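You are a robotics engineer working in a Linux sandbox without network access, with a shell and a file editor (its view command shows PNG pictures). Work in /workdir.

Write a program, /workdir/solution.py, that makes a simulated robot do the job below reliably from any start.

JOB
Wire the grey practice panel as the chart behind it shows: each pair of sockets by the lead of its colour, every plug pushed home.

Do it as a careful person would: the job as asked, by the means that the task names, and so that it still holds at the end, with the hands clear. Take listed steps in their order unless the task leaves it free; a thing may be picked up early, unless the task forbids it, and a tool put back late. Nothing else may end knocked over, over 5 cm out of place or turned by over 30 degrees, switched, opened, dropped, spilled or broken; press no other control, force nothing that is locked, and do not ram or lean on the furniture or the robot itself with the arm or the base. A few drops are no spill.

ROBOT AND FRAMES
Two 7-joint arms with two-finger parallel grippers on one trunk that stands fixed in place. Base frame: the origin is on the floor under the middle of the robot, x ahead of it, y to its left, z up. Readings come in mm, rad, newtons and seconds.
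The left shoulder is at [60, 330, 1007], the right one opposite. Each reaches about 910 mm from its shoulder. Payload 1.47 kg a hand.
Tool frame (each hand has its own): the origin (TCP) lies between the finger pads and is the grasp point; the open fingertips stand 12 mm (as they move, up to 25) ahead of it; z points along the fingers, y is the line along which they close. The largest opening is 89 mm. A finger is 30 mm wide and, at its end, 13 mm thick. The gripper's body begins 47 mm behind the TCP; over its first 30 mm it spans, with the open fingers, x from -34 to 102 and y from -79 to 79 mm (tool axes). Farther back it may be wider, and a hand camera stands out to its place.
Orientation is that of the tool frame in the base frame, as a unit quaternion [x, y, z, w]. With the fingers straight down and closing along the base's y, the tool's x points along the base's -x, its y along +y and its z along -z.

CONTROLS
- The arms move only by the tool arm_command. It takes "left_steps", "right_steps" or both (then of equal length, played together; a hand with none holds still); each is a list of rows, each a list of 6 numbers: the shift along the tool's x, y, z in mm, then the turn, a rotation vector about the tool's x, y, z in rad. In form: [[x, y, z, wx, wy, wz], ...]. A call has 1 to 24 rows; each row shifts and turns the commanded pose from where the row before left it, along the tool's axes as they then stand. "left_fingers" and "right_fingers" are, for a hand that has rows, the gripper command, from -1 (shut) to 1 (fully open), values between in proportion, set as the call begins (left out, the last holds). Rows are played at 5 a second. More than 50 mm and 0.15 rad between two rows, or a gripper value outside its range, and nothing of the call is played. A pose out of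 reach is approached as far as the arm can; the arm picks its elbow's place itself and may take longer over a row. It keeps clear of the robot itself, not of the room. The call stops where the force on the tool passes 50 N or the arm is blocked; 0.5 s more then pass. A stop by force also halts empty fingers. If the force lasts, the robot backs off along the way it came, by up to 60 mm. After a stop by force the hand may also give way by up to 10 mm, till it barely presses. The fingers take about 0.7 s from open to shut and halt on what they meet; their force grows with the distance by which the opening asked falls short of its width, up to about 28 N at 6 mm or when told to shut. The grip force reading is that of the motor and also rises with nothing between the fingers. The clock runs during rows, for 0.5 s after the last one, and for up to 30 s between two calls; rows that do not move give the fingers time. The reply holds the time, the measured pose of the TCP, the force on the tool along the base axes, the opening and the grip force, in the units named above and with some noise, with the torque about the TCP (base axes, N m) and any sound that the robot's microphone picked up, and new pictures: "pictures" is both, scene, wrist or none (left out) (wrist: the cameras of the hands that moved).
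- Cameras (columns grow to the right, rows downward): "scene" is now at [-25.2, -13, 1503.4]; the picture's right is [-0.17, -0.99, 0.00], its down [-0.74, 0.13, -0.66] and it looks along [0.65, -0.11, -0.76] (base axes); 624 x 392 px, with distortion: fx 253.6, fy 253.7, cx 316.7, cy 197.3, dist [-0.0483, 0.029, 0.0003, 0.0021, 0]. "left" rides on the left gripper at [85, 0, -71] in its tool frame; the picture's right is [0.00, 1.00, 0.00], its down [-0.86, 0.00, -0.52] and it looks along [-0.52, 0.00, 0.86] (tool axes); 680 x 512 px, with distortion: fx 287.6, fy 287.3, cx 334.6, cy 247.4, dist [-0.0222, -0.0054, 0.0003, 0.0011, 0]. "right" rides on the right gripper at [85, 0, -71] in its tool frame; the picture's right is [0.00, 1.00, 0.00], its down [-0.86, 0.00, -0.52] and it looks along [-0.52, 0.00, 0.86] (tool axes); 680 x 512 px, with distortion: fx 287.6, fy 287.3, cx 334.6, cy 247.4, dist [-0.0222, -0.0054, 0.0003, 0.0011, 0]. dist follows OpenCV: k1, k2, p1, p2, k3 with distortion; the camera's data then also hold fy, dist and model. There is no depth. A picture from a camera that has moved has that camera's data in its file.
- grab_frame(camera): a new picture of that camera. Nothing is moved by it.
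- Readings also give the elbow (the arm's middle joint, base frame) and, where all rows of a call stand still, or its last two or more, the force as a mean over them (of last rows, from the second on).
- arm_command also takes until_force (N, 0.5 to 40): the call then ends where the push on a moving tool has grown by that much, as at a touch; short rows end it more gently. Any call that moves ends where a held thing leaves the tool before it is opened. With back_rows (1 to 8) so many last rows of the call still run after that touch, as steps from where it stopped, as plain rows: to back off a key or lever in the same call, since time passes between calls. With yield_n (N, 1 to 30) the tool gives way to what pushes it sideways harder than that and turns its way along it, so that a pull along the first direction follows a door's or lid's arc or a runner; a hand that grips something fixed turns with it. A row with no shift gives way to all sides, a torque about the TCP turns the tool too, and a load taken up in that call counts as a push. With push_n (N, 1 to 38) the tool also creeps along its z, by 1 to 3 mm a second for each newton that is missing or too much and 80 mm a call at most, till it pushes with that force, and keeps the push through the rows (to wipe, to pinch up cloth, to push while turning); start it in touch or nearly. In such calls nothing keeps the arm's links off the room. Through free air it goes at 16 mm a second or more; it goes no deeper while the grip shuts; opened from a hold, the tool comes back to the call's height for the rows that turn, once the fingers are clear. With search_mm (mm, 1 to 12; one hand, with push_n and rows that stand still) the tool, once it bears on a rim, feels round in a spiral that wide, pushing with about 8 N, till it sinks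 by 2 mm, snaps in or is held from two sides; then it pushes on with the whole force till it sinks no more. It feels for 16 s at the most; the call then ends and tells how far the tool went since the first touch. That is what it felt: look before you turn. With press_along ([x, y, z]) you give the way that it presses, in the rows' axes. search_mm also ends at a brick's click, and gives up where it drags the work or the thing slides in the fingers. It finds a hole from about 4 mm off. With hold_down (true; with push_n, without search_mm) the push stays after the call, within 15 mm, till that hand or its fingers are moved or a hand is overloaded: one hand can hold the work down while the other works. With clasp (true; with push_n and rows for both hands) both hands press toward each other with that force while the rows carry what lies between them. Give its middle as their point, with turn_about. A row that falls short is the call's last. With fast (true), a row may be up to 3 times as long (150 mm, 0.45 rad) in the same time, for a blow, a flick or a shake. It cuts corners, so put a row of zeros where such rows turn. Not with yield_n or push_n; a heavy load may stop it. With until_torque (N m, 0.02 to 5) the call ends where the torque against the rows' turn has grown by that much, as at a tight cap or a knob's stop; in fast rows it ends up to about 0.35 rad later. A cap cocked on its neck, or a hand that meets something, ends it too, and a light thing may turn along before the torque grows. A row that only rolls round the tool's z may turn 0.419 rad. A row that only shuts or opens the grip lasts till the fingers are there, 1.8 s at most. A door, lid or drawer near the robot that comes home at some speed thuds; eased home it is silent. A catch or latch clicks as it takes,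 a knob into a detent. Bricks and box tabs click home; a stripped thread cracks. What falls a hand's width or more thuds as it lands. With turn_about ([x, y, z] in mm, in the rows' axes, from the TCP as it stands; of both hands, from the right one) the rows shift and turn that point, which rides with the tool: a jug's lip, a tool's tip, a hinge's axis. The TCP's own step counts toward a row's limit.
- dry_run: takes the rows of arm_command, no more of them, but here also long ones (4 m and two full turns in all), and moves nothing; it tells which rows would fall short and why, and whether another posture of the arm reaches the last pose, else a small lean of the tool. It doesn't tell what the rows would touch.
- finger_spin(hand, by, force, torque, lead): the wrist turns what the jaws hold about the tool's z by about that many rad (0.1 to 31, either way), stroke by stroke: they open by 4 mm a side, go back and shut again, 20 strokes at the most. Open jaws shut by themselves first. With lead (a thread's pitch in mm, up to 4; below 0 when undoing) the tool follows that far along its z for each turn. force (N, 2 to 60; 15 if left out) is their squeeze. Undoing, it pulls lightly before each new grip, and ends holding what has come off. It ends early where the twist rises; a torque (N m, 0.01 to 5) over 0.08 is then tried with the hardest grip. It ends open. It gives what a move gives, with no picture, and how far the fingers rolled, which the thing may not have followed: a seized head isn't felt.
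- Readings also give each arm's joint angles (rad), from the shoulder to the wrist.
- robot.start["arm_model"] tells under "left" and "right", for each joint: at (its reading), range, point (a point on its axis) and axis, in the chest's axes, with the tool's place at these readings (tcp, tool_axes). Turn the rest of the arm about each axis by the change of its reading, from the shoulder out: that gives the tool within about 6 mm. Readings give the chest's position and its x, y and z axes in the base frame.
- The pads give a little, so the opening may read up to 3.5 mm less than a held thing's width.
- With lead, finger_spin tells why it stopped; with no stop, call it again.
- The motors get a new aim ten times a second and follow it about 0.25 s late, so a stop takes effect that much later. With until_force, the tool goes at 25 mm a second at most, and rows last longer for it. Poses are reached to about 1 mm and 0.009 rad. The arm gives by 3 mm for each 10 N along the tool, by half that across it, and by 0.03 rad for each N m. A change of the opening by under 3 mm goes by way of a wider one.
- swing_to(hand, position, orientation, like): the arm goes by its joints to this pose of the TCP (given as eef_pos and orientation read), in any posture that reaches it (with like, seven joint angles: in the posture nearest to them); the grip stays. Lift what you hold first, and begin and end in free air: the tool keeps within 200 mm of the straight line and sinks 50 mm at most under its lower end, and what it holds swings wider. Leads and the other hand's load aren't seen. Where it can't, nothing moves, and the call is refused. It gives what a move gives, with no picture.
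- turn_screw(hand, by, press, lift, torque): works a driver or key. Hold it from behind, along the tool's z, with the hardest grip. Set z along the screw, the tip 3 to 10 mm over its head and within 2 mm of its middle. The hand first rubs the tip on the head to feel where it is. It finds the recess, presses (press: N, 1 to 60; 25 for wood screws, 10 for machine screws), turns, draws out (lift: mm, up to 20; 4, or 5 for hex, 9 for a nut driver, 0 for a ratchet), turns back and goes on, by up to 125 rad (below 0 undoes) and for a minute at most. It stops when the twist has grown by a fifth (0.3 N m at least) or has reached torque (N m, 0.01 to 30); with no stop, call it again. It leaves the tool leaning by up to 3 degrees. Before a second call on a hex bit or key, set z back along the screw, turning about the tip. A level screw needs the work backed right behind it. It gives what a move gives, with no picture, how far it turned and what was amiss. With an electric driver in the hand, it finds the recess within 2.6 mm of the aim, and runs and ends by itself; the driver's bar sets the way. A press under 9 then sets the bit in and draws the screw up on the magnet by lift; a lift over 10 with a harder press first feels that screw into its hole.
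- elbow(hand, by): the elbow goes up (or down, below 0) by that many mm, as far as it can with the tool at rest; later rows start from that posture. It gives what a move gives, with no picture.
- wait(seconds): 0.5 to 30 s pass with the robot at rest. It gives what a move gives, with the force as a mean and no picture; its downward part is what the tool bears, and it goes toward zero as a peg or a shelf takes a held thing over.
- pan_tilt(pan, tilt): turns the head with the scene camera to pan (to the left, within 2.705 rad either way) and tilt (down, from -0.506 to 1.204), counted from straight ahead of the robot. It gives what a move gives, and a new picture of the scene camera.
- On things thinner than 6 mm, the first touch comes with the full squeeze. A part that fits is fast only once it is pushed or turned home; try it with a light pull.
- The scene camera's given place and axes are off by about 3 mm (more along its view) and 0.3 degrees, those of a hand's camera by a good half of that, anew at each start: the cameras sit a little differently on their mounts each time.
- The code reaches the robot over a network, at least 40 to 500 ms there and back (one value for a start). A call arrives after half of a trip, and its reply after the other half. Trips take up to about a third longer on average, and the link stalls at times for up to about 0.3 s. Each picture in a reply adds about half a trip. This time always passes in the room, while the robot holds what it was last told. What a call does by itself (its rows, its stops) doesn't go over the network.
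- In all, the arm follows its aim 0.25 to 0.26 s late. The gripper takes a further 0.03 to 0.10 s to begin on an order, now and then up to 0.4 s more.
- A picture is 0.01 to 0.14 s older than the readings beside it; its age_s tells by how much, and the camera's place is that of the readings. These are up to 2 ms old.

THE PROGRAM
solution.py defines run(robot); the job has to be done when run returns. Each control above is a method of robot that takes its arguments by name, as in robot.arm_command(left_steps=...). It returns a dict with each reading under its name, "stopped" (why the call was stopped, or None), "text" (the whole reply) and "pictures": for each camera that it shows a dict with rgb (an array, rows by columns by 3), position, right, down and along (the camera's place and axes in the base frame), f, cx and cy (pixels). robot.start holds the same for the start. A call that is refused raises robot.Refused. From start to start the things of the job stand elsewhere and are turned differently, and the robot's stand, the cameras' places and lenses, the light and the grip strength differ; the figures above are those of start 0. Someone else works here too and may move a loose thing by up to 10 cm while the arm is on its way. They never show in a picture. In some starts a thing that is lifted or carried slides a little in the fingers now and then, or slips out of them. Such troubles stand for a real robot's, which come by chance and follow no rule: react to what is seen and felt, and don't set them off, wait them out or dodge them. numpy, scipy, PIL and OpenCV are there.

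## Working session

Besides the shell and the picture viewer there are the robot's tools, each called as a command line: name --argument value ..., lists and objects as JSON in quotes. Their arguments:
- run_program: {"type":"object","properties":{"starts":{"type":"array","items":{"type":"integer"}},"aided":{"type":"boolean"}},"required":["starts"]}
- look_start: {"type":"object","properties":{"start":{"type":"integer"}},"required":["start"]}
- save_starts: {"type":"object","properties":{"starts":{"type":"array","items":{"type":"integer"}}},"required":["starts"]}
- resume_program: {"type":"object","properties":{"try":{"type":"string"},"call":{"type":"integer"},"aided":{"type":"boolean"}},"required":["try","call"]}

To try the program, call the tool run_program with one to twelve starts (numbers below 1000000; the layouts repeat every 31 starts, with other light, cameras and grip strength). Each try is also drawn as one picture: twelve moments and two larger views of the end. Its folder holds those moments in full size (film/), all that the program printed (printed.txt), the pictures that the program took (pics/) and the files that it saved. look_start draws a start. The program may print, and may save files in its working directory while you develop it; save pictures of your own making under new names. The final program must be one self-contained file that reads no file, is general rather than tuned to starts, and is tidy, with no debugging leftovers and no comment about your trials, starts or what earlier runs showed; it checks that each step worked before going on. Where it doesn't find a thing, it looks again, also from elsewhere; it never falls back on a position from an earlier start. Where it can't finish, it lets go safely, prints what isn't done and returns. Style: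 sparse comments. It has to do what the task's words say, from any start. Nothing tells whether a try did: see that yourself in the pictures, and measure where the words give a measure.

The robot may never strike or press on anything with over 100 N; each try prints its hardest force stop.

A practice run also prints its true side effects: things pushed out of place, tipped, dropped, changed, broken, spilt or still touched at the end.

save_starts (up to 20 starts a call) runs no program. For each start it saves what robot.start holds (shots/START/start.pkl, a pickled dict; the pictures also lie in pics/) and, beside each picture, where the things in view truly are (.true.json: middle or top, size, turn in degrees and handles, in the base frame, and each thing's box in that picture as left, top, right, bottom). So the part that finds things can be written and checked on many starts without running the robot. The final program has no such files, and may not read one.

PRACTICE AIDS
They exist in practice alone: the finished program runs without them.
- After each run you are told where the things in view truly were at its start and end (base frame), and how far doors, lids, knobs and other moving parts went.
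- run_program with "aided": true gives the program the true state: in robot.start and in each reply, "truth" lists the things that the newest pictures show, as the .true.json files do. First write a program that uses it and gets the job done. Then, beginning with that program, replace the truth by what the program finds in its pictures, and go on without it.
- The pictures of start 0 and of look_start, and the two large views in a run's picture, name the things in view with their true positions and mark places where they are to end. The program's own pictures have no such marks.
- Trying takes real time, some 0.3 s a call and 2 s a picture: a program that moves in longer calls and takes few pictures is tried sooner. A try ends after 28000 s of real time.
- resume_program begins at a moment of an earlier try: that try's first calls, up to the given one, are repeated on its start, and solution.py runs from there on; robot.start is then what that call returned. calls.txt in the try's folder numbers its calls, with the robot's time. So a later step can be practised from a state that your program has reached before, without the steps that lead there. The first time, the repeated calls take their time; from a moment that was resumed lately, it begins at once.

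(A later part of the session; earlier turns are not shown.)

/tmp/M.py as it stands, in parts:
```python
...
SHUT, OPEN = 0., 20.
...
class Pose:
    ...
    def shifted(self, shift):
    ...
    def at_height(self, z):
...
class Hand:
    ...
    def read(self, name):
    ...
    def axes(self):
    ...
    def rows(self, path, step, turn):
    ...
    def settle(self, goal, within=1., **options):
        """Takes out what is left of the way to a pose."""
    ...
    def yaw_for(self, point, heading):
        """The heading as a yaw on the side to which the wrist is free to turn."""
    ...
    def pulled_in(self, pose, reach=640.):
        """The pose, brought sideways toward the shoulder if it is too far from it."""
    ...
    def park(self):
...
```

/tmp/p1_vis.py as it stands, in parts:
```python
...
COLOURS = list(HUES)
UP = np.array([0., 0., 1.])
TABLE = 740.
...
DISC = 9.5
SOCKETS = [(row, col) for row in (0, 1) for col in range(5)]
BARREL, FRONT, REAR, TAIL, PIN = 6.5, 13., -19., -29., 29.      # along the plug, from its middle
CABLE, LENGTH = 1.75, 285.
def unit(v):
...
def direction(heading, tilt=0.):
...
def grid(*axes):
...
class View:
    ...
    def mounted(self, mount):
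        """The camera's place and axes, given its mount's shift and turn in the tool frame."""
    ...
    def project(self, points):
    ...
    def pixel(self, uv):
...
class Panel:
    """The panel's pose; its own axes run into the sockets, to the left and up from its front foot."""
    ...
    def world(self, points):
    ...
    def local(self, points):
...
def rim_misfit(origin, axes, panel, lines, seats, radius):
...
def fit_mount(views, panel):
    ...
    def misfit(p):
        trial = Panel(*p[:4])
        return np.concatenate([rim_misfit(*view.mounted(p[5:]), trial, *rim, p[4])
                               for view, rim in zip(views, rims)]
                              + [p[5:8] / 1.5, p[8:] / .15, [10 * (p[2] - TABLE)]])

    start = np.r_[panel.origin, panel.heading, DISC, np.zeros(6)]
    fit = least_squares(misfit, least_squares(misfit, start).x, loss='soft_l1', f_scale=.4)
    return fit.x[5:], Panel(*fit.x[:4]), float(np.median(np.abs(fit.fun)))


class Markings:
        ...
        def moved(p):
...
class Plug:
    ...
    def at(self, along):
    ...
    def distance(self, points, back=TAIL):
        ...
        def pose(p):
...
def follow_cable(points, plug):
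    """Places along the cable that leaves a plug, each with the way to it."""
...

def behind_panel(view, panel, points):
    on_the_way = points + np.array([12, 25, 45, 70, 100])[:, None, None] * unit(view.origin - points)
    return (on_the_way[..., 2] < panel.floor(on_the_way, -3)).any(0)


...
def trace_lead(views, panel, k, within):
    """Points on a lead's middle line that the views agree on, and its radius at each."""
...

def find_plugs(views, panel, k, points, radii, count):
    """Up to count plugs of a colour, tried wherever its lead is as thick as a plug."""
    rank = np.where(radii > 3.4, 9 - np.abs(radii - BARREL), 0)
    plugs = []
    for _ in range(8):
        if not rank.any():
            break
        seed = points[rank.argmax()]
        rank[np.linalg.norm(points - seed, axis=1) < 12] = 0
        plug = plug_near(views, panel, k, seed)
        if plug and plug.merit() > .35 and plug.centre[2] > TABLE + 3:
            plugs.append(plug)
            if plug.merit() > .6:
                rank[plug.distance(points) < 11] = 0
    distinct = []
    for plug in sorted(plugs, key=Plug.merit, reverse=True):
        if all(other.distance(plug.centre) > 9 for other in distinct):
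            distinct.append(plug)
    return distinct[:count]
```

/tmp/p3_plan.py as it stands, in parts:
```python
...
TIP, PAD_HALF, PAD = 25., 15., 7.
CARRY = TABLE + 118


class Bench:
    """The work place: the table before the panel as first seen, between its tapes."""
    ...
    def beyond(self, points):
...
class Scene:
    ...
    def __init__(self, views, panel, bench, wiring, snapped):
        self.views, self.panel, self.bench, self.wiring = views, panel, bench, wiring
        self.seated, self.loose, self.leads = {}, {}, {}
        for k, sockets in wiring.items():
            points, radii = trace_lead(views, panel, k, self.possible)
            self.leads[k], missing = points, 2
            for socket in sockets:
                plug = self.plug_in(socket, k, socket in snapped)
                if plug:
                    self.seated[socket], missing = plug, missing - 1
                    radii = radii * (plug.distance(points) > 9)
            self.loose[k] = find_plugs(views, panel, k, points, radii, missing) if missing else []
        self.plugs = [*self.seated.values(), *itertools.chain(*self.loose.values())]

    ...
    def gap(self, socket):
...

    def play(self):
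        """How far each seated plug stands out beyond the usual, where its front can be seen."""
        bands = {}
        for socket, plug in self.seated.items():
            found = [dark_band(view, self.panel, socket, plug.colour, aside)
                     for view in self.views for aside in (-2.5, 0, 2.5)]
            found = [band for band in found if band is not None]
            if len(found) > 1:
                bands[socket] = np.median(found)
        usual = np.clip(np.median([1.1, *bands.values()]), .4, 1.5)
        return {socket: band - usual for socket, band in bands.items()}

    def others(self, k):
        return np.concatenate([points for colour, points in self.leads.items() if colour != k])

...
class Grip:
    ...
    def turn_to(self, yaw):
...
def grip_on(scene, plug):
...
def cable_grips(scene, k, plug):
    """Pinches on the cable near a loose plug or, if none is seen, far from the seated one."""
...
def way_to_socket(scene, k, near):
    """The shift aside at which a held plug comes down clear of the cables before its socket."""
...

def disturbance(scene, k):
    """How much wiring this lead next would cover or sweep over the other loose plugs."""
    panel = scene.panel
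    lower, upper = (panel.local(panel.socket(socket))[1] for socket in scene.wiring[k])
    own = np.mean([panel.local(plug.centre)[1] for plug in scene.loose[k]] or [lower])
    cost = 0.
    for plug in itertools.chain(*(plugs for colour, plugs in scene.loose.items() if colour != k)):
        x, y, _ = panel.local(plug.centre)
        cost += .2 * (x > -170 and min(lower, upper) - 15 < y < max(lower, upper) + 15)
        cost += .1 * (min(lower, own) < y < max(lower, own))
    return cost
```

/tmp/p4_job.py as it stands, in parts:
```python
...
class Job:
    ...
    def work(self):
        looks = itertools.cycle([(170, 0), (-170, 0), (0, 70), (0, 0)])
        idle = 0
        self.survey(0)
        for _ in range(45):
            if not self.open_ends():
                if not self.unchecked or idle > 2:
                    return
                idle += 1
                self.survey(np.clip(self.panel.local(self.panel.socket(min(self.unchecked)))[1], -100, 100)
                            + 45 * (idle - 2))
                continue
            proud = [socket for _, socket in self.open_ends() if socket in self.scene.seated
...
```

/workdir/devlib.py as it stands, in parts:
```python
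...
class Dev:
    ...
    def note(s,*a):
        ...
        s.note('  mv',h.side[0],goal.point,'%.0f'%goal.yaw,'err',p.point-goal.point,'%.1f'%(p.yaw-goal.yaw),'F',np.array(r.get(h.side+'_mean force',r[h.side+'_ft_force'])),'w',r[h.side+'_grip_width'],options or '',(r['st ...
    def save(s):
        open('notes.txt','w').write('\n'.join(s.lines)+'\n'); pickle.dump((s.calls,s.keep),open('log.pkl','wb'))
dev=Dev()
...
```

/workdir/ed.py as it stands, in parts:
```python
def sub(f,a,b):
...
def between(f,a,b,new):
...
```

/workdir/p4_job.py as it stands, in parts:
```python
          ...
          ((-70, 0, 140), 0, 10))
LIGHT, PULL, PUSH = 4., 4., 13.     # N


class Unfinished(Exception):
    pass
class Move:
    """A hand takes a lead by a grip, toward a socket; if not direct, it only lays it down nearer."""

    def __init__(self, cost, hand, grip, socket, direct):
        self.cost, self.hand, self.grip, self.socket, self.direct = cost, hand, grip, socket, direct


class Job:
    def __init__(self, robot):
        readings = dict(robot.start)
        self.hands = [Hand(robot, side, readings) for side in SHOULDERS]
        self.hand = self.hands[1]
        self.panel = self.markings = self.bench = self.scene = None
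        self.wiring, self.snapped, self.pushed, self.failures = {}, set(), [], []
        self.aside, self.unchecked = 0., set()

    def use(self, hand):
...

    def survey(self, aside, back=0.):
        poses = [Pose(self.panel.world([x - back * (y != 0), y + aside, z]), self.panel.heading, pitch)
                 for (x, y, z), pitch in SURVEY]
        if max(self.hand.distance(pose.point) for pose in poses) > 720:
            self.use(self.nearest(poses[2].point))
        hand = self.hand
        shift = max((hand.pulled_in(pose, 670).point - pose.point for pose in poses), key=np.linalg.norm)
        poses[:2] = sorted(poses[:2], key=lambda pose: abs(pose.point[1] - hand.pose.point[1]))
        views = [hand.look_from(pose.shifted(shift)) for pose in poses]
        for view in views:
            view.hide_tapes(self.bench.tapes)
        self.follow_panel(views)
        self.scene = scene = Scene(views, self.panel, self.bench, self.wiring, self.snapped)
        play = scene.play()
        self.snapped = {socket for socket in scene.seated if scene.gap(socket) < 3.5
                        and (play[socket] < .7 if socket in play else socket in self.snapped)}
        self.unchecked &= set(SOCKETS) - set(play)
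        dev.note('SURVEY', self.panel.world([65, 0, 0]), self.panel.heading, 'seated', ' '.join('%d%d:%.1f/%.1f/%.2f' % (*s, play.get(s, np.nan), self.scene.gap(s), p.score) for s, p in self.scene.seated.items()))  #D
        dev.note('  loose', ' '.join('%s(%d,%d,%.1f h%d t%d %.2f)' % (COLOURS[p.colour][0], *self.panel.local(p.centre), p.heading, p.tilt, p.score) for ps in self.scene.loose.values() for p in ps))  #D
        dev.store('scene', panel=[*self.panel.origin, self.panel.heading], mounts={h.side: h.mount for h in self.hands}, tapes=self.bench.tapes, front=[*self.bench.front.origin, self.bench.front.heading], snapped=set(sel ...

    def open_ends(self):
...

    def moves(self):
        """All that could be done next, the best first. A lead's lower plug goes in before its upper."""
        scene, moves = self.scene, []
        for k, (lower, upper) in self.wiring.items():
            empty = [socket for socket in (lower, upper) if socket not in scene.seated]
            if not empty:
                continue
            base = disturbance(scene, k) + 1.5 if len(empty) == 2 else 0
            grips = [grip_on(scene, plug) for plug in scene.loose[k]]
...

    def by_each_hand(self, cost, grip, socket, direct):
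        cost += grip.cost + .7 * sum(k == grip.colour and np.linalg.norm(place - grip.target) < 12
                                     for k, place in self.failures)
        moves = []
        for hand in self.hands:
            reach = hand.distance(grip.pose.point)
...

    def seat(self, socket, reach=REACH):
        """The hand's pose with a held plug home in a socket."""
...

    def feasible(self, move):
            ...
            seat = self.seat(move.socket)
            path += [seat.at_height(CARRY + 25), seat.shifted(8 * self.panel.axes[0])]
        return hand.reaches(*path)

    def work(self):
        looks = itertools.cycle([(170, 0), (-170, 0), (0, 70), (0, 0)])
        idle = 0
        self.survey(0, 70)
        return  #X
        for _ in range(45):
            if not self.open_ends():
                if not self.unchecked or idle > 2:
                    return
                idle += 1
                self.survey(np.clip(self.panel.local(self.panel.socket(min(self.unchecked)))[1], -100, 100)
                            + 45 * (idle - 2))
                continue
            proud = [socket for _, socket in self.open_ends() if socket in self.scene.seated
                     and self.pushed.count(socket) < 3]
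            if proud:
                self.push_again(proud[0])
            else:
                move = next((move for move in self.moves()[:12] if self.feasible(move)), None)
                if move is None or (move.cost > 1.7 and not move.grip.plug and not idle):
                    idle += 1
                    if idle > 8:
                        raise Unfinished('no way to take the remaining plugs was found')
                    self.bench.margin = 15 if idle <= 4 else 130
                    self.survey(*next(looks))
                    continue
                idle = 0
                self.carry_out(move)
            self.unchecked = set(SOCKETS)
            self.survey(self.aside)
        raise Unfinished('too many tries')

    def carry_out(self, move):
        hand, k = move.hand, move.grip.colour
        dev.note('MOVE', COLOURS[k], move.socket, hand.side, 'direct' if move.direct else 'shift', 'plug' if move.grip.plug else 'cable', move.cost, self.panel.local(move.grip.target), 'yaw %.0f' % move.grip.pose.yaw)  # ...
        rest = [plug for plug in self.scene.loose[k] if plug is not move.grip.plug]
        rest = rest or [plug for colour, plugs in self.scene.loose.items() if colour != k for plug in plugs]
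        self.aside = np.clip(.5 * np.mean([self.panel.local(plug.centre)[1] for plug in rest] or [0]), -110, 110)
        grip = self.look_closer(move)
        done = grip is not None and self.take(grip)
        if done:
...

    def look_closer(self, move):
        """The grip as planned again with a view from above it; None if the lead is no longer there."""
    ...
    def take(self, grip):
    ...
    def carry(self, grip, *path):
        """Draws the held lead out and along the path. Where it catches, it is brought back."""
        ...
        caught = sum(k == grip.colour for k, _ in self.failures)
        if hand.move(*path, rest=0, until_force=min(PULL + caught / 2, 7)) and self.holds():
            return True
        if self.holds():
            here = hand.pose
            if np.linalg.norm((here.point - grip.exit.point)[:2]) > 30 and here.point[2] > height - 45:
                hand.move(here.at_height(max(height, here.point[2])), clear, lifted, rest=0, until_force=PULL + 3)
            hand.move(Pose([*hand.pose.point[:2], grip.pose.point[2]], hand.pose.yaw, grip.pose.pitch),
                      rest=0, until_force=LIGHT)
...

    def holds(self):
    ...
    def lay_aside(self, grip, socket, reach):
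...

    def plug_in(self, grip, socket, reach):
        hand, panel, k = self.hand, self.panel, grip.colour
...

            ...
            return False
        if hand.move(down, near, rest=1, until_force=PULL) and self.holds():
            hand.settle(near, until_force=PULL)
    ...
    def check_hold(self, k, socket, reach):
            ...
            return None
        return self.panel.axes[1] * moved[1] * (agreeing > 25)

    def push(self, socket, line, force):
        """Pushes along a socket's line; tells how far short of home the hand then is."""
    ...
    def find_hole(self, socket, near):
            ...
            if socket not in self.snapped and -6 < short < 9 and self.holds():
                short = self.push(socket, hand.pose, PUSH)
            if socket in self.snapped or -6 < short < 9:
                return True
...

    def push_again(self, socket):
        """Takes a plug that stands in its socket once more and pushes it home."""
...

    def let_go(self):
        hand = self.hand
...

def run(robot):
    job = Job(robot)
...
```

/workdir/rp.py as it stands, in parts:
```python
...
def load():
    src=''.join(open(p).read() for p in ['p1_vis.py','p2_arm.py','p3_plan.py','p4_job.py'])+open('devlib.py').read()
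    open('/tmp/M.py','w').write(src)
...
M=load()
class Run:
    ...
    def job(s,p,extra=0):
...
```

View /workdir/v/a.png

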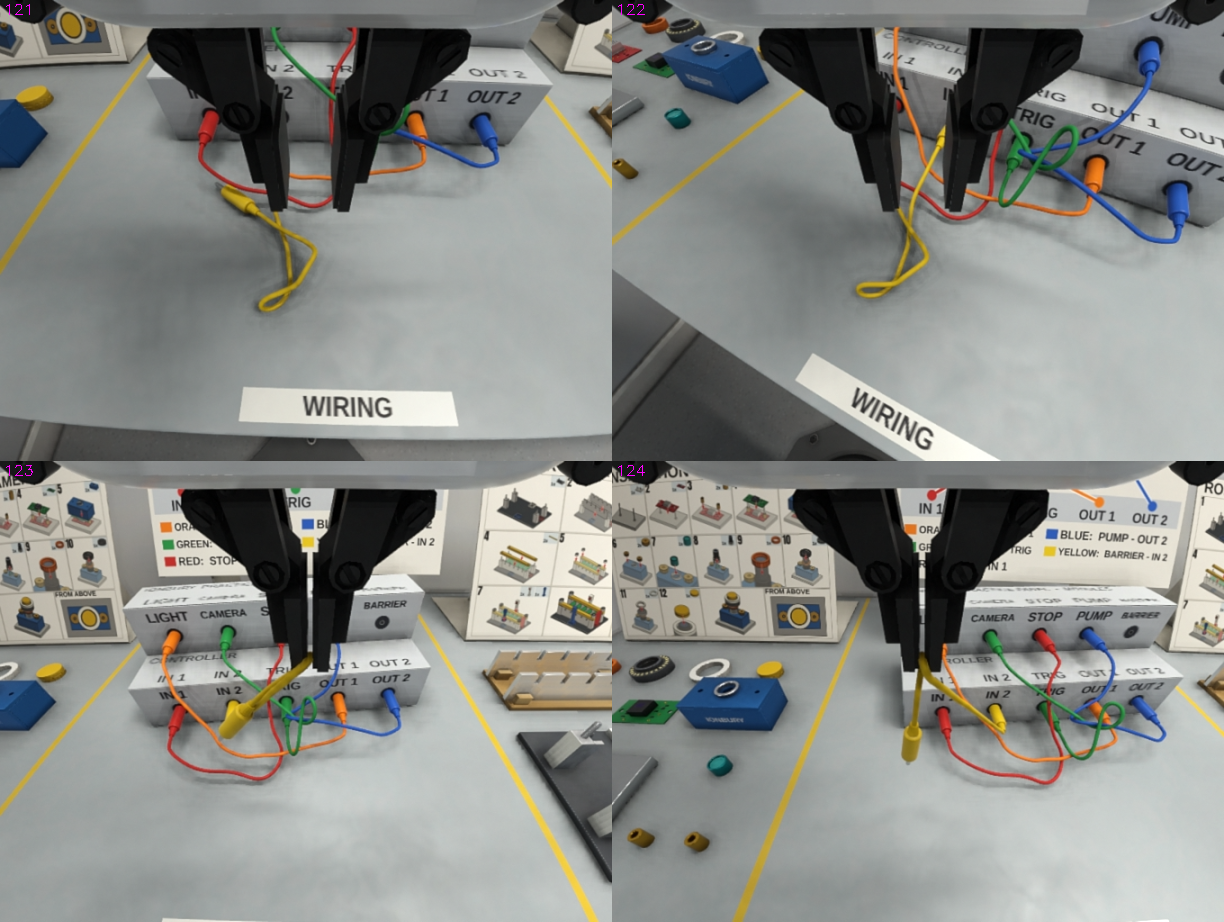

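```bash
cd /workdir && python3 - <<'E'
from ed import *
# ---- vision
sub('p1_vis.py',"""        trial = Panel(*p[:4])
        return np.concatenate([rim_misfit(*view.mounted(p[5:]), trial, *rim, p[4])
                               for view, rim in zip(views, rims)]
                              + [p[5:8] / 1.5, p[8:] / .15, [10 * (p[2] - TABLE)]])

    start = np.r_[panel.origin, panel.heading, DISC, np.zeros(6)]
    fit = least_squares(misfit, least_squares(misfit, start).x, loss='soft_l1', f_scale=.4)
    return fit.x[5:], Panel(*fit.x[:4]), float(np.median(np.abs(fit.fun)))
""","""        trial = Panel(*p[:2], TABLE, p[2])
        return np.concatenate([rim_misfit(*view.mounted(p[4:]), trial, *rim, p[3])
                               for view, rim in zip(views, rims)] + [p[4:7] / 1.5, p[7:] / .15])

    start = np.r_[panel.origin[:2], panel.heading, DISC, np.zeros(6)]
    fit = least_squares(misfit, least_squares(misfit, start).x, loss='soft_l1', f_scale=.4)
    return fit.x[4:], Panel(*fit.x[:2], TABLE, fit.x[2]), float(np.median(np.abs(fit.fun)))
""")
sub('p1_vis.py',"""def behind_panel(""",'''def half_course(points, plug):
    """A lead's line from a plug to its middle; where it is lost from sight, it is taken to run straight on."""
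    places = [(0, plug.at(FRONT)), (0, plug.at(TAIL))]
    places += [(way, place) for way, place in follow_cable(points, plug) if way < LENGTH / 2]
    (_, before), (way, last) = places[-2:]
    middle = last + unit(last - before) * [1, 1, 0] * (LENGTH / 2 - way)
    return np.array([place for _, place in places] + [middle])


def passes_under(views, course, k, other, other_k):
    """For each crossing of two leads' lines, in order along the first, whether that one is below."""
    def covered(place, along, colour):
        line = place + np.outer(np.arange(-6, 6.1, .5), unit(along))
        return sum((view.label[view.pixel(view.project(line)[0])] == colour).sum() for view in views)

    steps, other_steps = np.diff(course, axis=0), np.diff(other, axis=0)
    gaps = other[:-1] - course[:-1, None]
    turn = np.cross(steps[:, None], other_steps)[..., 2] + 1e-9
    s, t = np.cross(gaps, other_steps)[..., 2] / turn, np.cross(gaps, steps[:, None])[..., 2] / turn
    return [covered(course[i] + s[i, j] * steps[i], steps[i], other_k)
            > covered(other[j] + t[i, j] * other_steps[j], other_steps[j], k)
            for i, j in np.argwhere((s >= 0) & (s < 1) & (t >= 0) & (t < 1))]


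def behind_panel(''')
sub('p1_vis.py','''def find_plugs(views, panel, k, points, radii, count):
    """Up to count plugs of a colour, tried wherever its lead is as thick as a plug."""
    rank = np.where(radii > 3.4, 9 - np.abs(radii - BARREL), 0)
    plugs = []
    for _ in range(8):
        if not rank.any():
            break
''','''def find_plugs(views, panel, k, points, radii, known):
    """A colour's plugs other than the known ones, tried wherever its lead is as thick as a plug."""
    rank = np.where(radii > 3.4, 9 - np.abs(radii - BARREL), 0) * (len(known) < 2)
    for plug in known:
        rank[plug.distance(points) < 9] = 0
    plugs = []
    for _ in range(8):
        if not rank.any():
            break
''')
sub('p1_vis.py',"""    distinct = []
    for plug in sorted""","""    distinct = list(known)
    for plug in sorted""")
sub('p1_vis.py',"    return distinct[:count]","    return distinct[len(known):2]")

# ---- plan
sub('p3_plan.py',"CARRY = TABLE + 118\n","""CARRY = TABLE + 118
FLIGHT = TABLE + 372        # a lead held this high by one plug hangs clear of the table
HANG = 45.                  # its other plug then hangs so far behind the TCP
""")
between('p3_plan.py',"            points, radii = trace_lead(","        self.plugs = ","""            self.leads[k], radii = trace_lead(views, panel, k, self.possible)
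            found = {socket: self.plug_in(socket, k, socket in snapped) for socket in sockets}
            found = {socket: plug for socket, plug in found.items() if plug}
            self.seated.update(found)
            self.loose[k] = find_plugs(views, panel, k, self.leads[k], radii, list(found.values()))
""")
sub('p3_plan.py',"    def play(self):","    def excess(self):")
sub('p3_plan.py',"    def others(self, k):",'''    def across(self, point):
        return self.panel.local(point)[1]

    def snags(self, plug):
        """How badly each other loose lead would be caught up if a lead were lifted by this plug."""
        def course(plugs):
            return np.concatenate([half_course(self.leads[end.colour], end)[::way] for end, way in zip(plugs, (1, -1))])

        own, snags = course(sorted(self.loose[plug.colour], key=lambda end: end is not plug)), {}
        for k, plugs in self.loose.items():
            below = passes_under(self.views, own, plug.colour, course(plugs), k) if plugs and k != plug.colour else []
            snags[k] = sum(under * (.3 if all(below[n:]) else 1.3) for n, under in enumerate(below))
        return snags

    def others(self, k):''')
s=open('p3_plan.py').read()
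s=s[:s.index('def disturbance(')]+'''def best_order(scene, leads):
    """The order in which the fewest leads must be drawn from under others, or from under finished loops."""
    ends, finished = {k: [] for k in leads}, [k for k in scene.wiring if k not in leads]
    spans = {k: sorted(scene.across(scene.panel.socket(socket)) for socket in sockets)
             for k, sockets in scene.wiring.items()}
    for plug in itertools.chain(*(scene.loose[k] for k in leads)):
        x, y, _ = scene.panel.local(plug.centre)
        loops = {k for k, (low, high) in spans.items() if x > -140 and low - 15 < y < high + 15}
        ends[plug.colour].append((loops, scene.snags(plug), abs(y)))

    def cost(order):
        total = 0.
        for n, k in enumerate(order):
            costs = [.25 * len(loops & {*finished, *order[:n]}) ** 1.5 + sum(snags[later] for later in order[n + 1:])
                     - n * aside / 5000 for loops, snags, aside in ends[k]] or [-n / 15]
            total += min(costs) + .3 * max(costs)
        return total

    return min(itertools.permutations(leads), key=cost)


def flight(scene, grip, hand):
    """The way on which a lead is lifted clear by one plug, and its other plug set down well before the panel."""
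    panel = scene.panel
    lower, upper = (scene.across(panel.socket(socket)) for socket in scene.wiring[grip.colour])
    x, y, _ = panel.local(half_course(scene.leads[grip.colour], grip.plug)[-1])
    lift = Pose(panel.world([max(x, -230), y, 0]) + HANG * direction(grip.pose.yaw), grip.pose.yaw)

    backs, asides = grid([-200, -190, -180], [-215, -180, -145, 145, 180, 215]).T
    spots = panel.world(np.c_[backs, lower + asides, 0 * backs])
    spines = spots[:, None] - np.outer(np.sign(asides), np.arange(-10, 80, 10.))[..., None] * panel.axes[1]
    plugs = [plug.centre for plug in scene.plugs if plug.colour != grip.colour]
    room = cKDTree(np.array(plugs + [UP])).query(spines)[0].min(1)
    reach = np.array([hand.distance(spot + HANG * panel.axes[0]) for spot in spots])
    cost = (np.clip(2 - room / 30, 0, 2) + .4 * (asides * (upper - lower) < 0) - np.abs(asides) / 150
            + np.abs(backs + 190) / 100 + np.maximum(reach - 640, 0) / 20 + 9 * (scene.bench.beyond(spots) > -40))
    back, aside = backs[cost.argmin()] + HANG, asides[cost.argmin()]
    route = [(min(back, panel.local(lift.point)[0]), y, FLIGHT), (back, lower + aside, FLIGHT),
             (back, lower + aside, FLIGHT - 35), (back - 10, lower + aside / 8, TABLE + 150)]
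    return [lift.at_height(TABLE + 150), hand.pulled_in(lift.at_height(FLIGHT), 650),
            *(hand.pulled_in(Pose(panel.world([x, y, z - TABLE]), panel.heading), 650) for x, y, z in route)]
'''
open('p3_plan.py','w').write(s)

# ---- job
sub('p4_job.py',"        return  #X\n","")
sub('p4_job.py',"        self.survey(0, 70)\n","        self.survey(0)\n")
sub('p4_job.py',"def survey(self, aside, back=0.):","def survey(self, aside, back=65.):")
sub('p4_job.py',"""        self.cost, self.hand, self.grip, self.socket, self.direct = cost, hand, grip, socket, direct
""","""        self.cost, self.hand, self.grip, self.socket, self.direct = cost, hand, grip, socket, direct
        self.route = []
""")
sub('p4_job.py',"""        play = scene.play()
        self.snapped = {socket for socket in scene.seated if scene.gap(socket) < 3.5
                        and (play[socket] < .7 if socket in play else socket in self.snapped)}
        self.unchecked &= set(SOCKETS) - set(play)
""","""        excess = scene.excess()
        self.snapped = {socket for socket in scene.seated if scene.gap(socket) < 3.5
                        and (excess[socket] < .7 if socket in excess else socket in self.snapped)}
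        self.unchecked -= set(excess)
""")
sub('p4_job.py',"play.get(s, np.nan)","excess.get(s, np.nan)")
between('p4_job.py',"    def moves(self):","    def by_each_hand",'''    def queue(self):
        """The leads yet to be wired, in order; one that is begun is finished first."""
        seated = {k: sum(socket in self.scene.seated for socket in sockets) for k, sockets in self.wiring.items()}
        begun, untouched = ([k for k in seated if seated[k] == count] for count in (1, 0))
        return [*begun, *best_order(self.scene, untouched)]

    def moves(self):
        """All that could be done next, the best first. A lead's lower plug goes in before its upper."""
        scene, moves = self.scene, []
        for rank, k in enumerate(self.order):
            socket = next(socket for socket in self.wiring[k] if socket not in scene.seated)
            base = 2 * (rank > 0) + .3 * rank
            for plug in scene.loose[k]:
                grip = grip_on(scene, plug)
                cost = base + 1.5 * max(.75 - plug.score, 0)
                if abs(plug.tilt) < 28:
                    moves += self.by_each_hand(cost + sum(scene.snags(plug).values()), grip, socket, True)
                moves += self.by_each_hand(cost + 1.1 + abs(plug.tilt) / 100, grip, socket, False)
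            for plug in scene.loose[k] or [None]:
                for grip in cable_grips(scene, k, plug):
                    moves += self.by_each_hand(base + (1.3 if plug else 1.8), grip, socket, False)
        return sorted((move for move in moves if move.cost < 9), key=lambda move: move.cost)

''')
sub('p4_job.py',"""            path += [seat.at_height(CARRY + 25), seat.shifted(8 * self.panel.axes[0])]
""","""            if not any(socket in self.scene.seated for socket in self.wiring[grip.colour]):
                move.route = flight(self.scene, grip, hand)
            path += [*move.route, seat.at_height(CARRY + 25), seat.shifted(8 * self.panel.axes[0])]
""")
between('p4_job.py',"    def work(self):","    def look_closer",'''    def work(self):
        looks = itertools.cycle([(170, 65), (-170, 65), (0, 0), (170, -60), (-170, -60), (0, 110)])
        idle = 0
        self.survey(0)
        for _ in range(60):
            if not self.open_ends():
                if not self.unchecked or idle > 2:
                    return
                idle += 1
                self.survey(np.clip(self.scene.across(self.panel.socket(min(self.unchecked))), -100, 100)
                            + 45 * (idle - 2), 0)
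                continue
            proud = [socket for _, socket in self.open_ends() if socket in self.scene.seated
                     and self.pushed.count(socket) < 3]
            if proud:
                self.push_again(proud[0])
                self.unchecked = set(SOCKETS)
                self.survey(0, 0)
                continue
            self.order = self.queue()
            dev.note('  order', ''.join(COLOURS[k][0] for k in self.order), [(COLOURS[p.colour][0], int(self.scene.across(p.centre)), {COLOURS[k][0]: round(float(v), 1) for k, v in self.scene.snags(p).items() if v}) for ps in self.scene.loose.values() for p in ps if any(self.scene.snags(p).values())])  #D
            move = next((move for move in self.moves()[:12] if self.feasible(move)), None)
            if move is None or (idle < 2 and self.order and not self.scene.loose[self.order[0]]):
                idle += 1
                if idle > 12:
                    raise Unfinished('no way to take the remaining plugs was found')
                self.bench.margin = 15 if idle <= 6 else 130
                self.survey(*next(looks))
                continue
            idle = 0
            aside = self.carry_out(move)
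            self.unchecked = set(SOCKETS)
            self.survey(np.clip(aside / 2, -110, 110), 65 if self.open_ends() else 0)
        raise Unfinished('too many tries')

    def carry_out(self, move):
        """Makes a move; tells how far aside the next plug is to be looked for."""
        hand, k, scene = move.hand, move.grip.colour, self.scene
        dev.note('MOVE', COLOURS[k], move.socket, hand.side, 'direct' if move.direct else 'shift', 'plug' if move.grip.plug else 'cable', move.cost, self.panel.local(move.grip.target), 'yaw %.0f' % move.grip.pose.yaw, [tuple(self.panel.local(p.point)[:2].astype(int).tolist()) for p in move.route[1::2]])  #D
        grip = self.look_closer(move)
        done = grip is not None and self.take(grip)
        if done:
            reach = float((grip.target - hand.pose.point) @ hand.axes[:, 2])
            if move.direct and 11.5 < hand.read('grip_width') < 14.2:
                done = self.plug_in(grip, move, reach)
            else:
                done = self.lay_aside(grip, move.socket, reach)
        if not done:
            dev.note('FAILED')  #D
            self.failures.append((k, (grip or move.grip).target))
        last = hand.pose.point
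        self.let_go()
        if move.socket not in self.snapped:
            return scene.across(last)
        if move.route:
            return scene.across(move.route[-2].point)
        return next((scene.across(plug.centre) for later in self.order if later != k
                     for plug in scene.loose[later]), 0)

''')
sub('p4_job.py',"        self.aside, self.unchecked = 0., set()\n","        self.order, self.unchecked = [], set()\n")
between('p4_job.py',"    def plug_in(self, grip, socket, reach):","        if hand.move(down, near,",'''    def plug_in(self, grip, move, reach):
        hand, panel, k, socket = self.hand, self.panel, grip.colour, move.socket
        near = self.seat(socket, reach).shifted(-23 * panel.axes[0])
        down = near.shifted(way_to_socket(self.scene, k, near))
        above = down.at_height(max(CARRY, near.point[2] + 22))
        dev.note('  side', panel.axes @ (down.point - near.point), 'reach', reach)  #D
        if not self.carry(grip, *move.route, above):
            return False
''')
sub('p4_job.py',"""        return self.panel.axes[1] * moved[1] * (agreeing > 25)
""","""        return self.panel.axes[1] * np.clip(moved[1] - slipped[1], -6, 6) * (agreeing > 15) + AIM * UP
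""")
sub('p4_job.py',"LIGHT, PULL, PUSH = 4., 4., 13.     # N\n","""LIGHT, PULL, PUSH = 4., 4., 13.     # N
AIM = 1.                            # the hand sinks by this much as it pushes
HOPS = ((0, 0), (0, 2.3), (2.7, 0), (-2.7, 0), (0, -2.7), (0, 5), (0, -5.4), (5.4, 0), (-5.4, 0))
""")
between('p4_job.py',"    def push(self, socket, line, force):","    def push_again",'''    def push(self, socket, line):
        """Pushes along a socket's line; tells how far short of home the hand then is."""
        hand, ahead = self.hand, self.panel.axes[0]
        home = self.seat(socket).point
        goal = line.shifted(ahead * ((home - line.point) @ ahead + 14))
        reply = hand.play(hand.rows([goal], 2, 6.5), until_force=PUSH)
        dev.moved(hand, goal, reply, PUSH)  #D
        short = float((home - hand.pose.point) @ ahead)
        dev.note('  push', short, self.panel.axes @ (hand.pose.point - line.point))  #D
        if 'snap' in reply['text'] and short < 8:
            self.snapped.add(socket)
        return short

    def find_hole(self, socket, near):
        hand = self.hand
        for left, up in HOPS:
            line = near.shifted([0, left, up] @ self.panel.axes)
            hand.settle(line, until_force=PULL)
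            short = self.push(socket, line)
            for _ in range(2):
                if socket not in self.snapped and -6 < short < 9 and self.holds():
                    # The plug has jammed askew; let go, it straightens in its socket.
                    hand.grip(OPEN - 3)
                    hand.grip(SHUT)
                    short = self.push(socket, hand.pose)
            if socket in self.snapped or -6 < short < 9:
                return True
            hand.move(line, step=5, rest=0)
            if short <= -6 or not self.holds():
                break
        return False

''')
sub('p4_job.py',"self.push(socket, hand.pose, PUSH)\n        self.pushed","self.push(socket, hand.pose)\n        self.pushed")
between('p4_job.py',"    def let_go(self):","def run(robot)",'''    def come_free(self):
        """Opens the fingers and lifts them; where a cable clings, tries again wider and from beside."""
        hand = self.hand
        start = hand.pose
        for n in range(7):
            if hand.read('grip_width') < OPEN + 8 * n - 3:
                hand.grip(OPEN + 8 * n)
            if n:
                beside = start.shifted(15 * direction(start.yaw + 90 + 90 * n))
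                hand.move(start.shifted(5 * UP), beside, rest=0, until_force=LIGHT)
            top = hand.pose.at_height(max(hand.pose.point[2], TABLE + 190))
            if hand.move(top, rest=0, until_force=LIGHT + n / 2) and hand.grip(SHUT) < .8:
                return True
        hand.grip(OPEN)
        return False

    def let_go(self):
        if not self.come_free():
            raise Unfinished('a cable clings to the fingers')

    def finish(self):
        hand = self.hand
        if (hand.pose.point[2] > TABLE + 180 and not self.holds()) or self.come_free():
            hand.park()


''')
sub('p4_job.py',"""        if hand.move(*path, rest=0, until_force=min(PULL + caught / 2, 7)) and self.holds():
            return True
        if self.holds():
            here = hand.pose
            if np.linalg.norm((here.point - grip.exit.point)[:2]) > 30 and here.point[2] > height - 45:
                hand.move(here.at_height(max(height, here.point[2])), clear, lifted, rest=0, until_force=PULL + 3)
""","""        if len(path) > 8:  #D
            hand.move(*path[:8], rest=0, until_force=min(PULL + caught / 2, 7))  #D
            dev.dangle(hand, grip.colour)  #D
            path = path[8:] if np.linalg.norm(hand.pose.point - path[7].point) < 8 else []  #D
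        if path and hand.move(*path, rest=0, until_force=min(PULL + caught / 2, 7)) and self.holds():
            return True
        if self.holds():
            here = hand.pose
            if np.linalg.norm((here.point - grip.exit.point)[:2]) > 30 and here.point[2] > height - 45:
                level = max(height, here.point[2])
                hand.move(*(pose.at_height(level) for pose in (here, clear, lifted)), rest=0, until_force=PULL + 3)
""")
sub('devlib.py',"    def save(s):","""    def dangle(s,h,k):
        r=h.robot.pan_tilt(pan=float(np.arctan2(h.pose.point[1],h.pose.point[0]+25)),tilt=.9)
        s.note('  dangle',[(t['name'][0],(np.array(t['centre'])-h.pose.point).round().tolist(),t.get('tilt')) for t in r.get('truth') or [] if t['name']==COLOURS[k]+' plug' or ('plug' in t['name'] and t['centre'][2]>850)])
    def save(s):""")
E
grep -n "grabs" rp.py; python3 build.py; cat > t17.py <<'E'
from rp import *
import time
for s in [0,2,3,4,6,9,12,14,15,18,29,25]:
    r=Run(f'013_start{s}'); j=r.job(13); sc=j.scene; t=time.time()
    j.order=j.queue()
    print(s,''.join(M.COLOURS[k][0] for k in j.order),[(M.COLOURS[p.colour][0], int(sc.across(p.centre)), {M.COLOURS[k][0]: round(float(v), 1) for k, v in sc.snags(p).items() if v}) for ps in sc.loose.values() for p in ps if any(sc.snags(p).values())])
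    m=j.moves()[0]; m.grip.turn_to(m.hand.yaw_for(m.grip.pose.point,m.grip.pose.yaw))
    print('    %.2f'%m.cost,M.COLOURS[m.grip.colour],m.hand.side,m.direct,j.panel.local(m.grip.target).round(0),[tuple(j.panel.local(p.point).astype(int).tolist()) for p in M.flight(sc,m.grip,m.hand)],'%.1fs'%(time.time()-t))
E
python3 t17.py
```

```text
11:        s.grabs=[i for i,c in enumerate(s.calls) if c[0]=='grab_frame']
18:        rec=rec or s.scenes[0][3]; i=s.grabs[p-1]; side=s.calls[i][1]['camera']; r=s.readings(i)
1500 lines
0 yrogb [('r', 120, {'b': 2.6}), ('r', 88, {'b': 0.6}), ('b', 197, {'r': 2.6}), ('b', 227, {'r': 2.6})]
    0.02 yellow right True [-90.   1.   7.] [(-185, -5, 150), (-185, -5, 372), (-185, -14, 372), (-144, -149, 372), (-144, -149, 337), (-154, 39, 150)] 4.8s
2 oygbr [('r', 244, {'b': 0.3}), ('r', 208, {'b': 0.3})]
    0.03 orange left True [-89. -59.   8.] [(-186, -73, 151), (-186, -73, 373), (-186, -85, 372), (-144, 149, 372), (-144, 149, 337), (-155, -39, 150)] 4.0s
3 yrogb [('o', -29, {'y': 0.3}), ('o', -54, {'y': 1.3}), ('y', 50, {'o': 0.3}), ('y', 15, {'o': 1.3})]
    0.37 yellow left True [-131.   49.    7.] [(-186, 7, 150), (-186, 7, 372), (-186, -3, 372), (-144, 246, 372), (-144, 246, 337), (-155, 88, 150)] 4.2s
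4 yrogb [('o', -35, {'g': 0.3}), ('o', -70, {'g': 1.3}), ('g', -161, {'o': 1.3}), ('g', -122, {'o': 0.3})]
    0.02 yellow left True [-97.   4.   6.] [(-186, 37, 149), (-186, 37, 371), (-186, 47, 372), (-155, -149, 372), (-155, -149, 337), (-164, 39, 150)] 4.6s
6 oyrgb [('y', 23, {'o': 1.2}), ('y', -9, {'o': 1.2})]
    0.01 orange left True [-83. -98.   7.] [(-185, -59, 150), (-185, -59, 372), (-185, -52, 372), (-145, 149, 372), (-145, 149, 337), (-154, -39, 150)] 3.8s
9 yrogb [('o', -40, {'g': 1.3}), ('o', -71, {'g': 0.3}), ('g', -190, {'o': 0.3}), ('g', -159, {'o': 1.3})]
    0.02 yellow left True [-104.   42.    7.] [(-185, 10, 150), (-185, 10, 372), (-185, 4, 372), (-145, -79, 372), (-145, -79, 337), (-155, 47, 150)] 4.4s
12 bryog []
    0.06 blue right True [-100.  101.    7.] [(-185, 107, 150), (-185, 107, 372), (-185, 104, 372), (-145, 83, 372), (-145, 83, 337), (-155, -105, 150)] 3.6s
14 oyrgb [('y', 69, {'o': 0.6}), ('y', 37, {'o': 0.6})]
    0.08 orange left True [-131.   -0.    7.] [(-188, 31, 150), (-188, 31, 372), (-188, 48, 372), (-145, 149, 372), (-145, 149, 337), (-155, -39, 150)] 3.8s
15 yrobg [('r', 81, {'y': 0.6}), ('r', 46, {'y': 0.6})]
    0.06 yellow left True [-111.   -3.    7.] [(-192, 48, 150), (-192, 48, 372), (-192, 73, 371), (-145, -149, 371), (-145, -149, 336), (-154, 39, 150)] 3.4s
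18 ryobg [('o', -137, {'y': 0.6}), ('o', -106, {'y': 0.6})]
    0.06 red left True [-94.  28.   7.] [(-191, -16, 150), (-191, -16, 372), (-191, -39, 372), (-145, -83, 372), (-145, -83, 337), (-154, 105, 150)] 3.5s
29 ryobg []
    0.03 red left True [-114.   55.    7.] [(-185, 45, 150), (-185, 45, 372), (-185, 36, 371), (-145, -82, 371), (-145, -82, 336), (-155, 105, 150)] 4.2s
25 ryogb [('y', 0, {'r': 0.6}), ('y', -35, {'r': 0.6})]
    0.03 red left True [-76.  60.   7.] [(-183, 34, 150), (-183, 34, 372), (-183, 18, 372), (-145, -83, 372), (-145, -83, 337), (-155, 105, 150)] 4.1s
```

```bash
cd /workdir && python3 - <<'E'
from ed import *
sub('p1_vis.py',"if way < LENGTH / 2]","if way < LENGTH / 2 - 3]")
sub('p1_vis.py',"* (LENGTH / 2 - way)","* max(LENGTH / 2 - 15 - way, .5)")
between('p1_vis.py',"def passes_under(","def behind_panel(",'''def largest_piece(view, k, place, radius):
    """The area of the largest unbroken patch of a colour about a place."""
    uv, depth = view.project(place)
    near = np.zeros(view.label.shape, np.uint8)
    cv2.circle(near, tuple(uv.round().astype(int).tolist()), round(radius * view.focal[0] / depth), 1, -1)
    stats = cv2.connectedComponentsWithStats(near * (view.label == k), connectivity=4)[2]
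    return stats[1:, cv2.CC_STAT_AREA].max(initial=0)


def crossings(course, other):
    """Where two lines cross as seen from above, in order along the first."""
    steps, other_steps = np.diff(course, axis=0), np.diff(other, axis=0)
    gaps = other[:-1] - course[:-1, None]
    turn = np.cross(steps[:, None], other_steps)[..., 2] + 1e-9
    s, t = np.cross(gaps, other_steps)[..., 2] / turn, np.cross(gaps, steps[:, None])[..., 2] / turn
    return [course[i] + s[i, j] * steps[i] for i, j in np.argwhere((s >= 0) & (s < 1) & (t >= 0) & (t < 1))]


''')
between('p3_plan.py',"    def snags(self, plug):","    def others(self, k):",'''    def course(self, plugs):
        return np.concatenate([half_course(self.leads[plug.colour], plug)[::way] for plug, way in zip(plugs, (1, -1))])

    def snags(self, plug):
        """How badly each other loose lead would be caught up if a lead were lifted by this plug."""
        own = self.course(sorted(self.loose[plug.colour], key=lambda end: end is not plug))
        snags = dict.fromkeys(self.loose, 0.)
        for k, plugs in self.loose.items():
            if plugs and k != plug.colour:
                below = [sum(largest_piece(view, k, place, 7) - largest_piece(view, plug.colour, place, 7)
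                             for view in self.views) > 0 for place in crossings(own, self.course(plugs))]

                # Passing under a lead and then over it hooks it; the other way round, it slips out.
                snags[k] = sum(under * (.3 if all(below[n:]) else 1.3) for n, under in enumerate(below))
        return snags

''')
sub('p3_plan.py','''    """The way on which a lead is lifted clear by one plug, and its other plug set down well before the panel."""
    panel = scene.panel
''','''    """Cost and way of lifting a lead clear by one plug and setting its other plug down well before the panel."""
    panel, yaw = scene.panel, hand.yaw_for(grip.pose.point, grip.pose.yaw)
''')
sub('p3_plan.py',"HANG * direction(grip.pose.yaw), grip.pose.yaw)","HANG * direction(yaw), yaw)")
sub('p3_plan.py',"- np.abs(asides) / 150\n","+ (215 - np.abs(asides)) / 150\n")
between('p3_plan.py',"    return [lift.at_height(TABLE + 150)","for x, y, z in route)]","""    route = [lift.at_height(FLIGHT), *(Pose(panel.world([x, y, z - TABLE]), panel.heading) for x, y, z in route)]
    return cost.min() / 2, [lift.at_height(TABLE + 150), *(hand.pulled_in(pose, 650) XXX""")
sub('p3_plan.py',"XXXfor x, y, z in route)]","for pose in route)]")
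sub('p4_job.py',"""    def __init__(self, cost, hand, grip, socket, direct):
        self.cost, self.hand, self.grip, self.socket, self.direct = cost, hand, grip, socket, direct
        self.route = []
""","""    def __init__(self, cost, hand, grip, socket, direct, route):
        self.cost, self.hand, self.grip = cost, hand, grip
        self.socket, self.direct, self.route = socket, direct, route
""")
sub('p4_job.py',"""            if not any(socket in self.scene.seated for socket in self.wiring[grip.colour]):
                move.route = flight(self.scene, grip, hand)
""","")
between('p4_job.py',"        moves = []\n        for hand in self.hands:","    def seat(self",'''        first = not any(end in self.scene.seated for end in self.wiring[grip.colour])
        moves = []
        for hand in self.hands:
            reach = hand.distance(grip.pose.point)
            if direct:
                reach = max(reach, hand.distance(self.seat(socket).point))
            if reach < 760:
                extra, route = flight(self.scene, grip, hand) if direct and first else (0, [])
                extra += max(reach - 640, 0) / 500 + .3 * (reach > 715) + .05 * (hand is not self.hand)
                extra += abs(hand.yaw_for(grip.pose.point, grip.pose.yaw)) / 500
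                moves.append(Move(cost + extra, hand, grip, socket, direct, route))
        return moves

''')
sub('p4_job.py',"""            for plug in scene.loose[k] or [None]:
                for grip in cable_grips(scene, k, plug):
""","""            for plug in (scene.loose[k] or [None]) * (rank < 2):
                for grip in cable_grips(scene, k, plug):
""")
sub('t17.py',"M.flight(sc,m.grip,m.hand)","m.route")
E
python3 build.py; python3 t17.py
```

```text
1508 lines
0 yrogb [('r', 120, {'b': 2.6}), ('r', 88, {'b': 0.6}), ('b', 197, {'r': 2.6}), ('b', 227, {'r': 2.6})]
    0.02 yellow right True [-90.   1.   7.] [(-185, -8, 150), (-185, -8, 372), (-185, -16, 372), (-144, -149, 372), (-144, -149, 337), (-154, 39, 150)] 4.6s
2 oygbr [('r', 244, {'b': 0.3}), ('r', 208, {'b': 0.3})]
    0.03 orange left True [-89. -59.   8.] [(-186, -75, 151), (-186, -75, 373), (-186, -87, 372), (-144, 149, 372), (-144, 149, 337), (-155, -39, 150)] 3.1s
3 yrogb [('o', -29, {'y': 0.3}), ('o', -54, {'y': 1.3}), ('y', 50, {'o': 0.3}), ('y', 15, {'o': 1.3})]
    0.61 yellow right True [-131.   49.    7.] [(-186, 13, 150), (-186, 13, 372), (-186, 3, 372), (-155, -149, 372), (-155, -149, 337), (-165, 39, 150)] 4.0s
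4 yrogb [('o', -35, {'g': 0.3}), ('o', -70, {'g': 1.3}), ('g', -161, {'o': 1.3}), ('g', -122, {'o': 0.3})]
    0.07 yellow left True [-97.   4.   6.] [(-186, 27, 149), (-186, 27, 371), (-186, 38, 372), (-155, -149, 372), (-155, -149, 337), (-164, 39, 150)] 4.1s
6 yrogb [('o', -64, {'y': 0.3}), ('o', -99, {'y': 1.3}), ('y', 23, {'o': 0.3}), ('y', -9, {'o': 1.3})]
    0.35 yellow left True [-91.  20.   7.] [(-186, -23, 150), (-186, -23, 372), (-186, -39, 372), (-144, -148, 372), (-144, -148, 337), (-155, 39, 150)] 4.9s
9 yrogb [('o', -40, {'g': 1.3}), ('o', -71, {'g': 0.3}), ('g', -190, {'o': 0.3}), ('g', -159, {'o': 1.3})]
    0.07 yellow right True [-104.   42.    7.] [(-185, 13, 150), (-185, 13, 372), (-185, 7, 372), (-145, -149, 372), (-145, -149, 337), (-155, 39, 150)] 5.2s
12 bryog []
    0.06 blue right True [-100.  101.    7.] [(-185, 103, 150), (-185, 103, 372), (-185, 99, 372), (-145, 83, 372), (-145, 83, 337), (-155, -105, 150)] 4.7s
14 oyrgb [('o', -35, {'y': 1.3}), ('o', -3, {'y': 0.3}), ('y', 69, {'o': 0.3}), ('y', 37, {'o': 1.3})]
    0.38 orange left True [-131.   -0.    7.] [(-188, 33, 150), (-188, 33, 372), (-188, 50, 372), (-145, 149, 372), (-145, 149, 337), (-155, -39, 150)] 4.1s
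15 yrobg [('r', 81, {'y': 0.6}), ('r', 46, {'y': 0.6})]
    0.06 yellow left True [-111.   -3.    7.] [(-192, 49, 150), (-192, 49, 372), (-192, 74, 371), (-145, -149, 371), (-145, -149, 336), (-154, 39, 150)] 3.2s
18 ryobg [('o', -137, {'y': 0.6}), ('o', -106, {'y': 0.6})]
    0.06 red left True [-94.  28.   7.] [(-191, -18, 150), (-191, -18, 372), (-191, -40, 372), (-145, -83, 372), (-145, -83, 337), (-154, 105, 150)] 2.6s
29 ryobg []
    0.03 red left True [-114.   55.    7.] [(-185, 53, 150), (-185, 53, 372), (-185, 44, 371), (-145, -82, 371), (-145, -82, 336), (-155, 105, 150)] 3.6s
25 ryogb [('y', 0, {'r': 0.6}), ('y', -35, {'r': 0.6})]
    0.03 red left True [-76.  60.   7.] [(-177, 28, 150), (-177, 28, 372), (-177, 12, 372), (-145, -83, 372), (-145, -83, 337), (-155, 105, 150)] 4.1s
```

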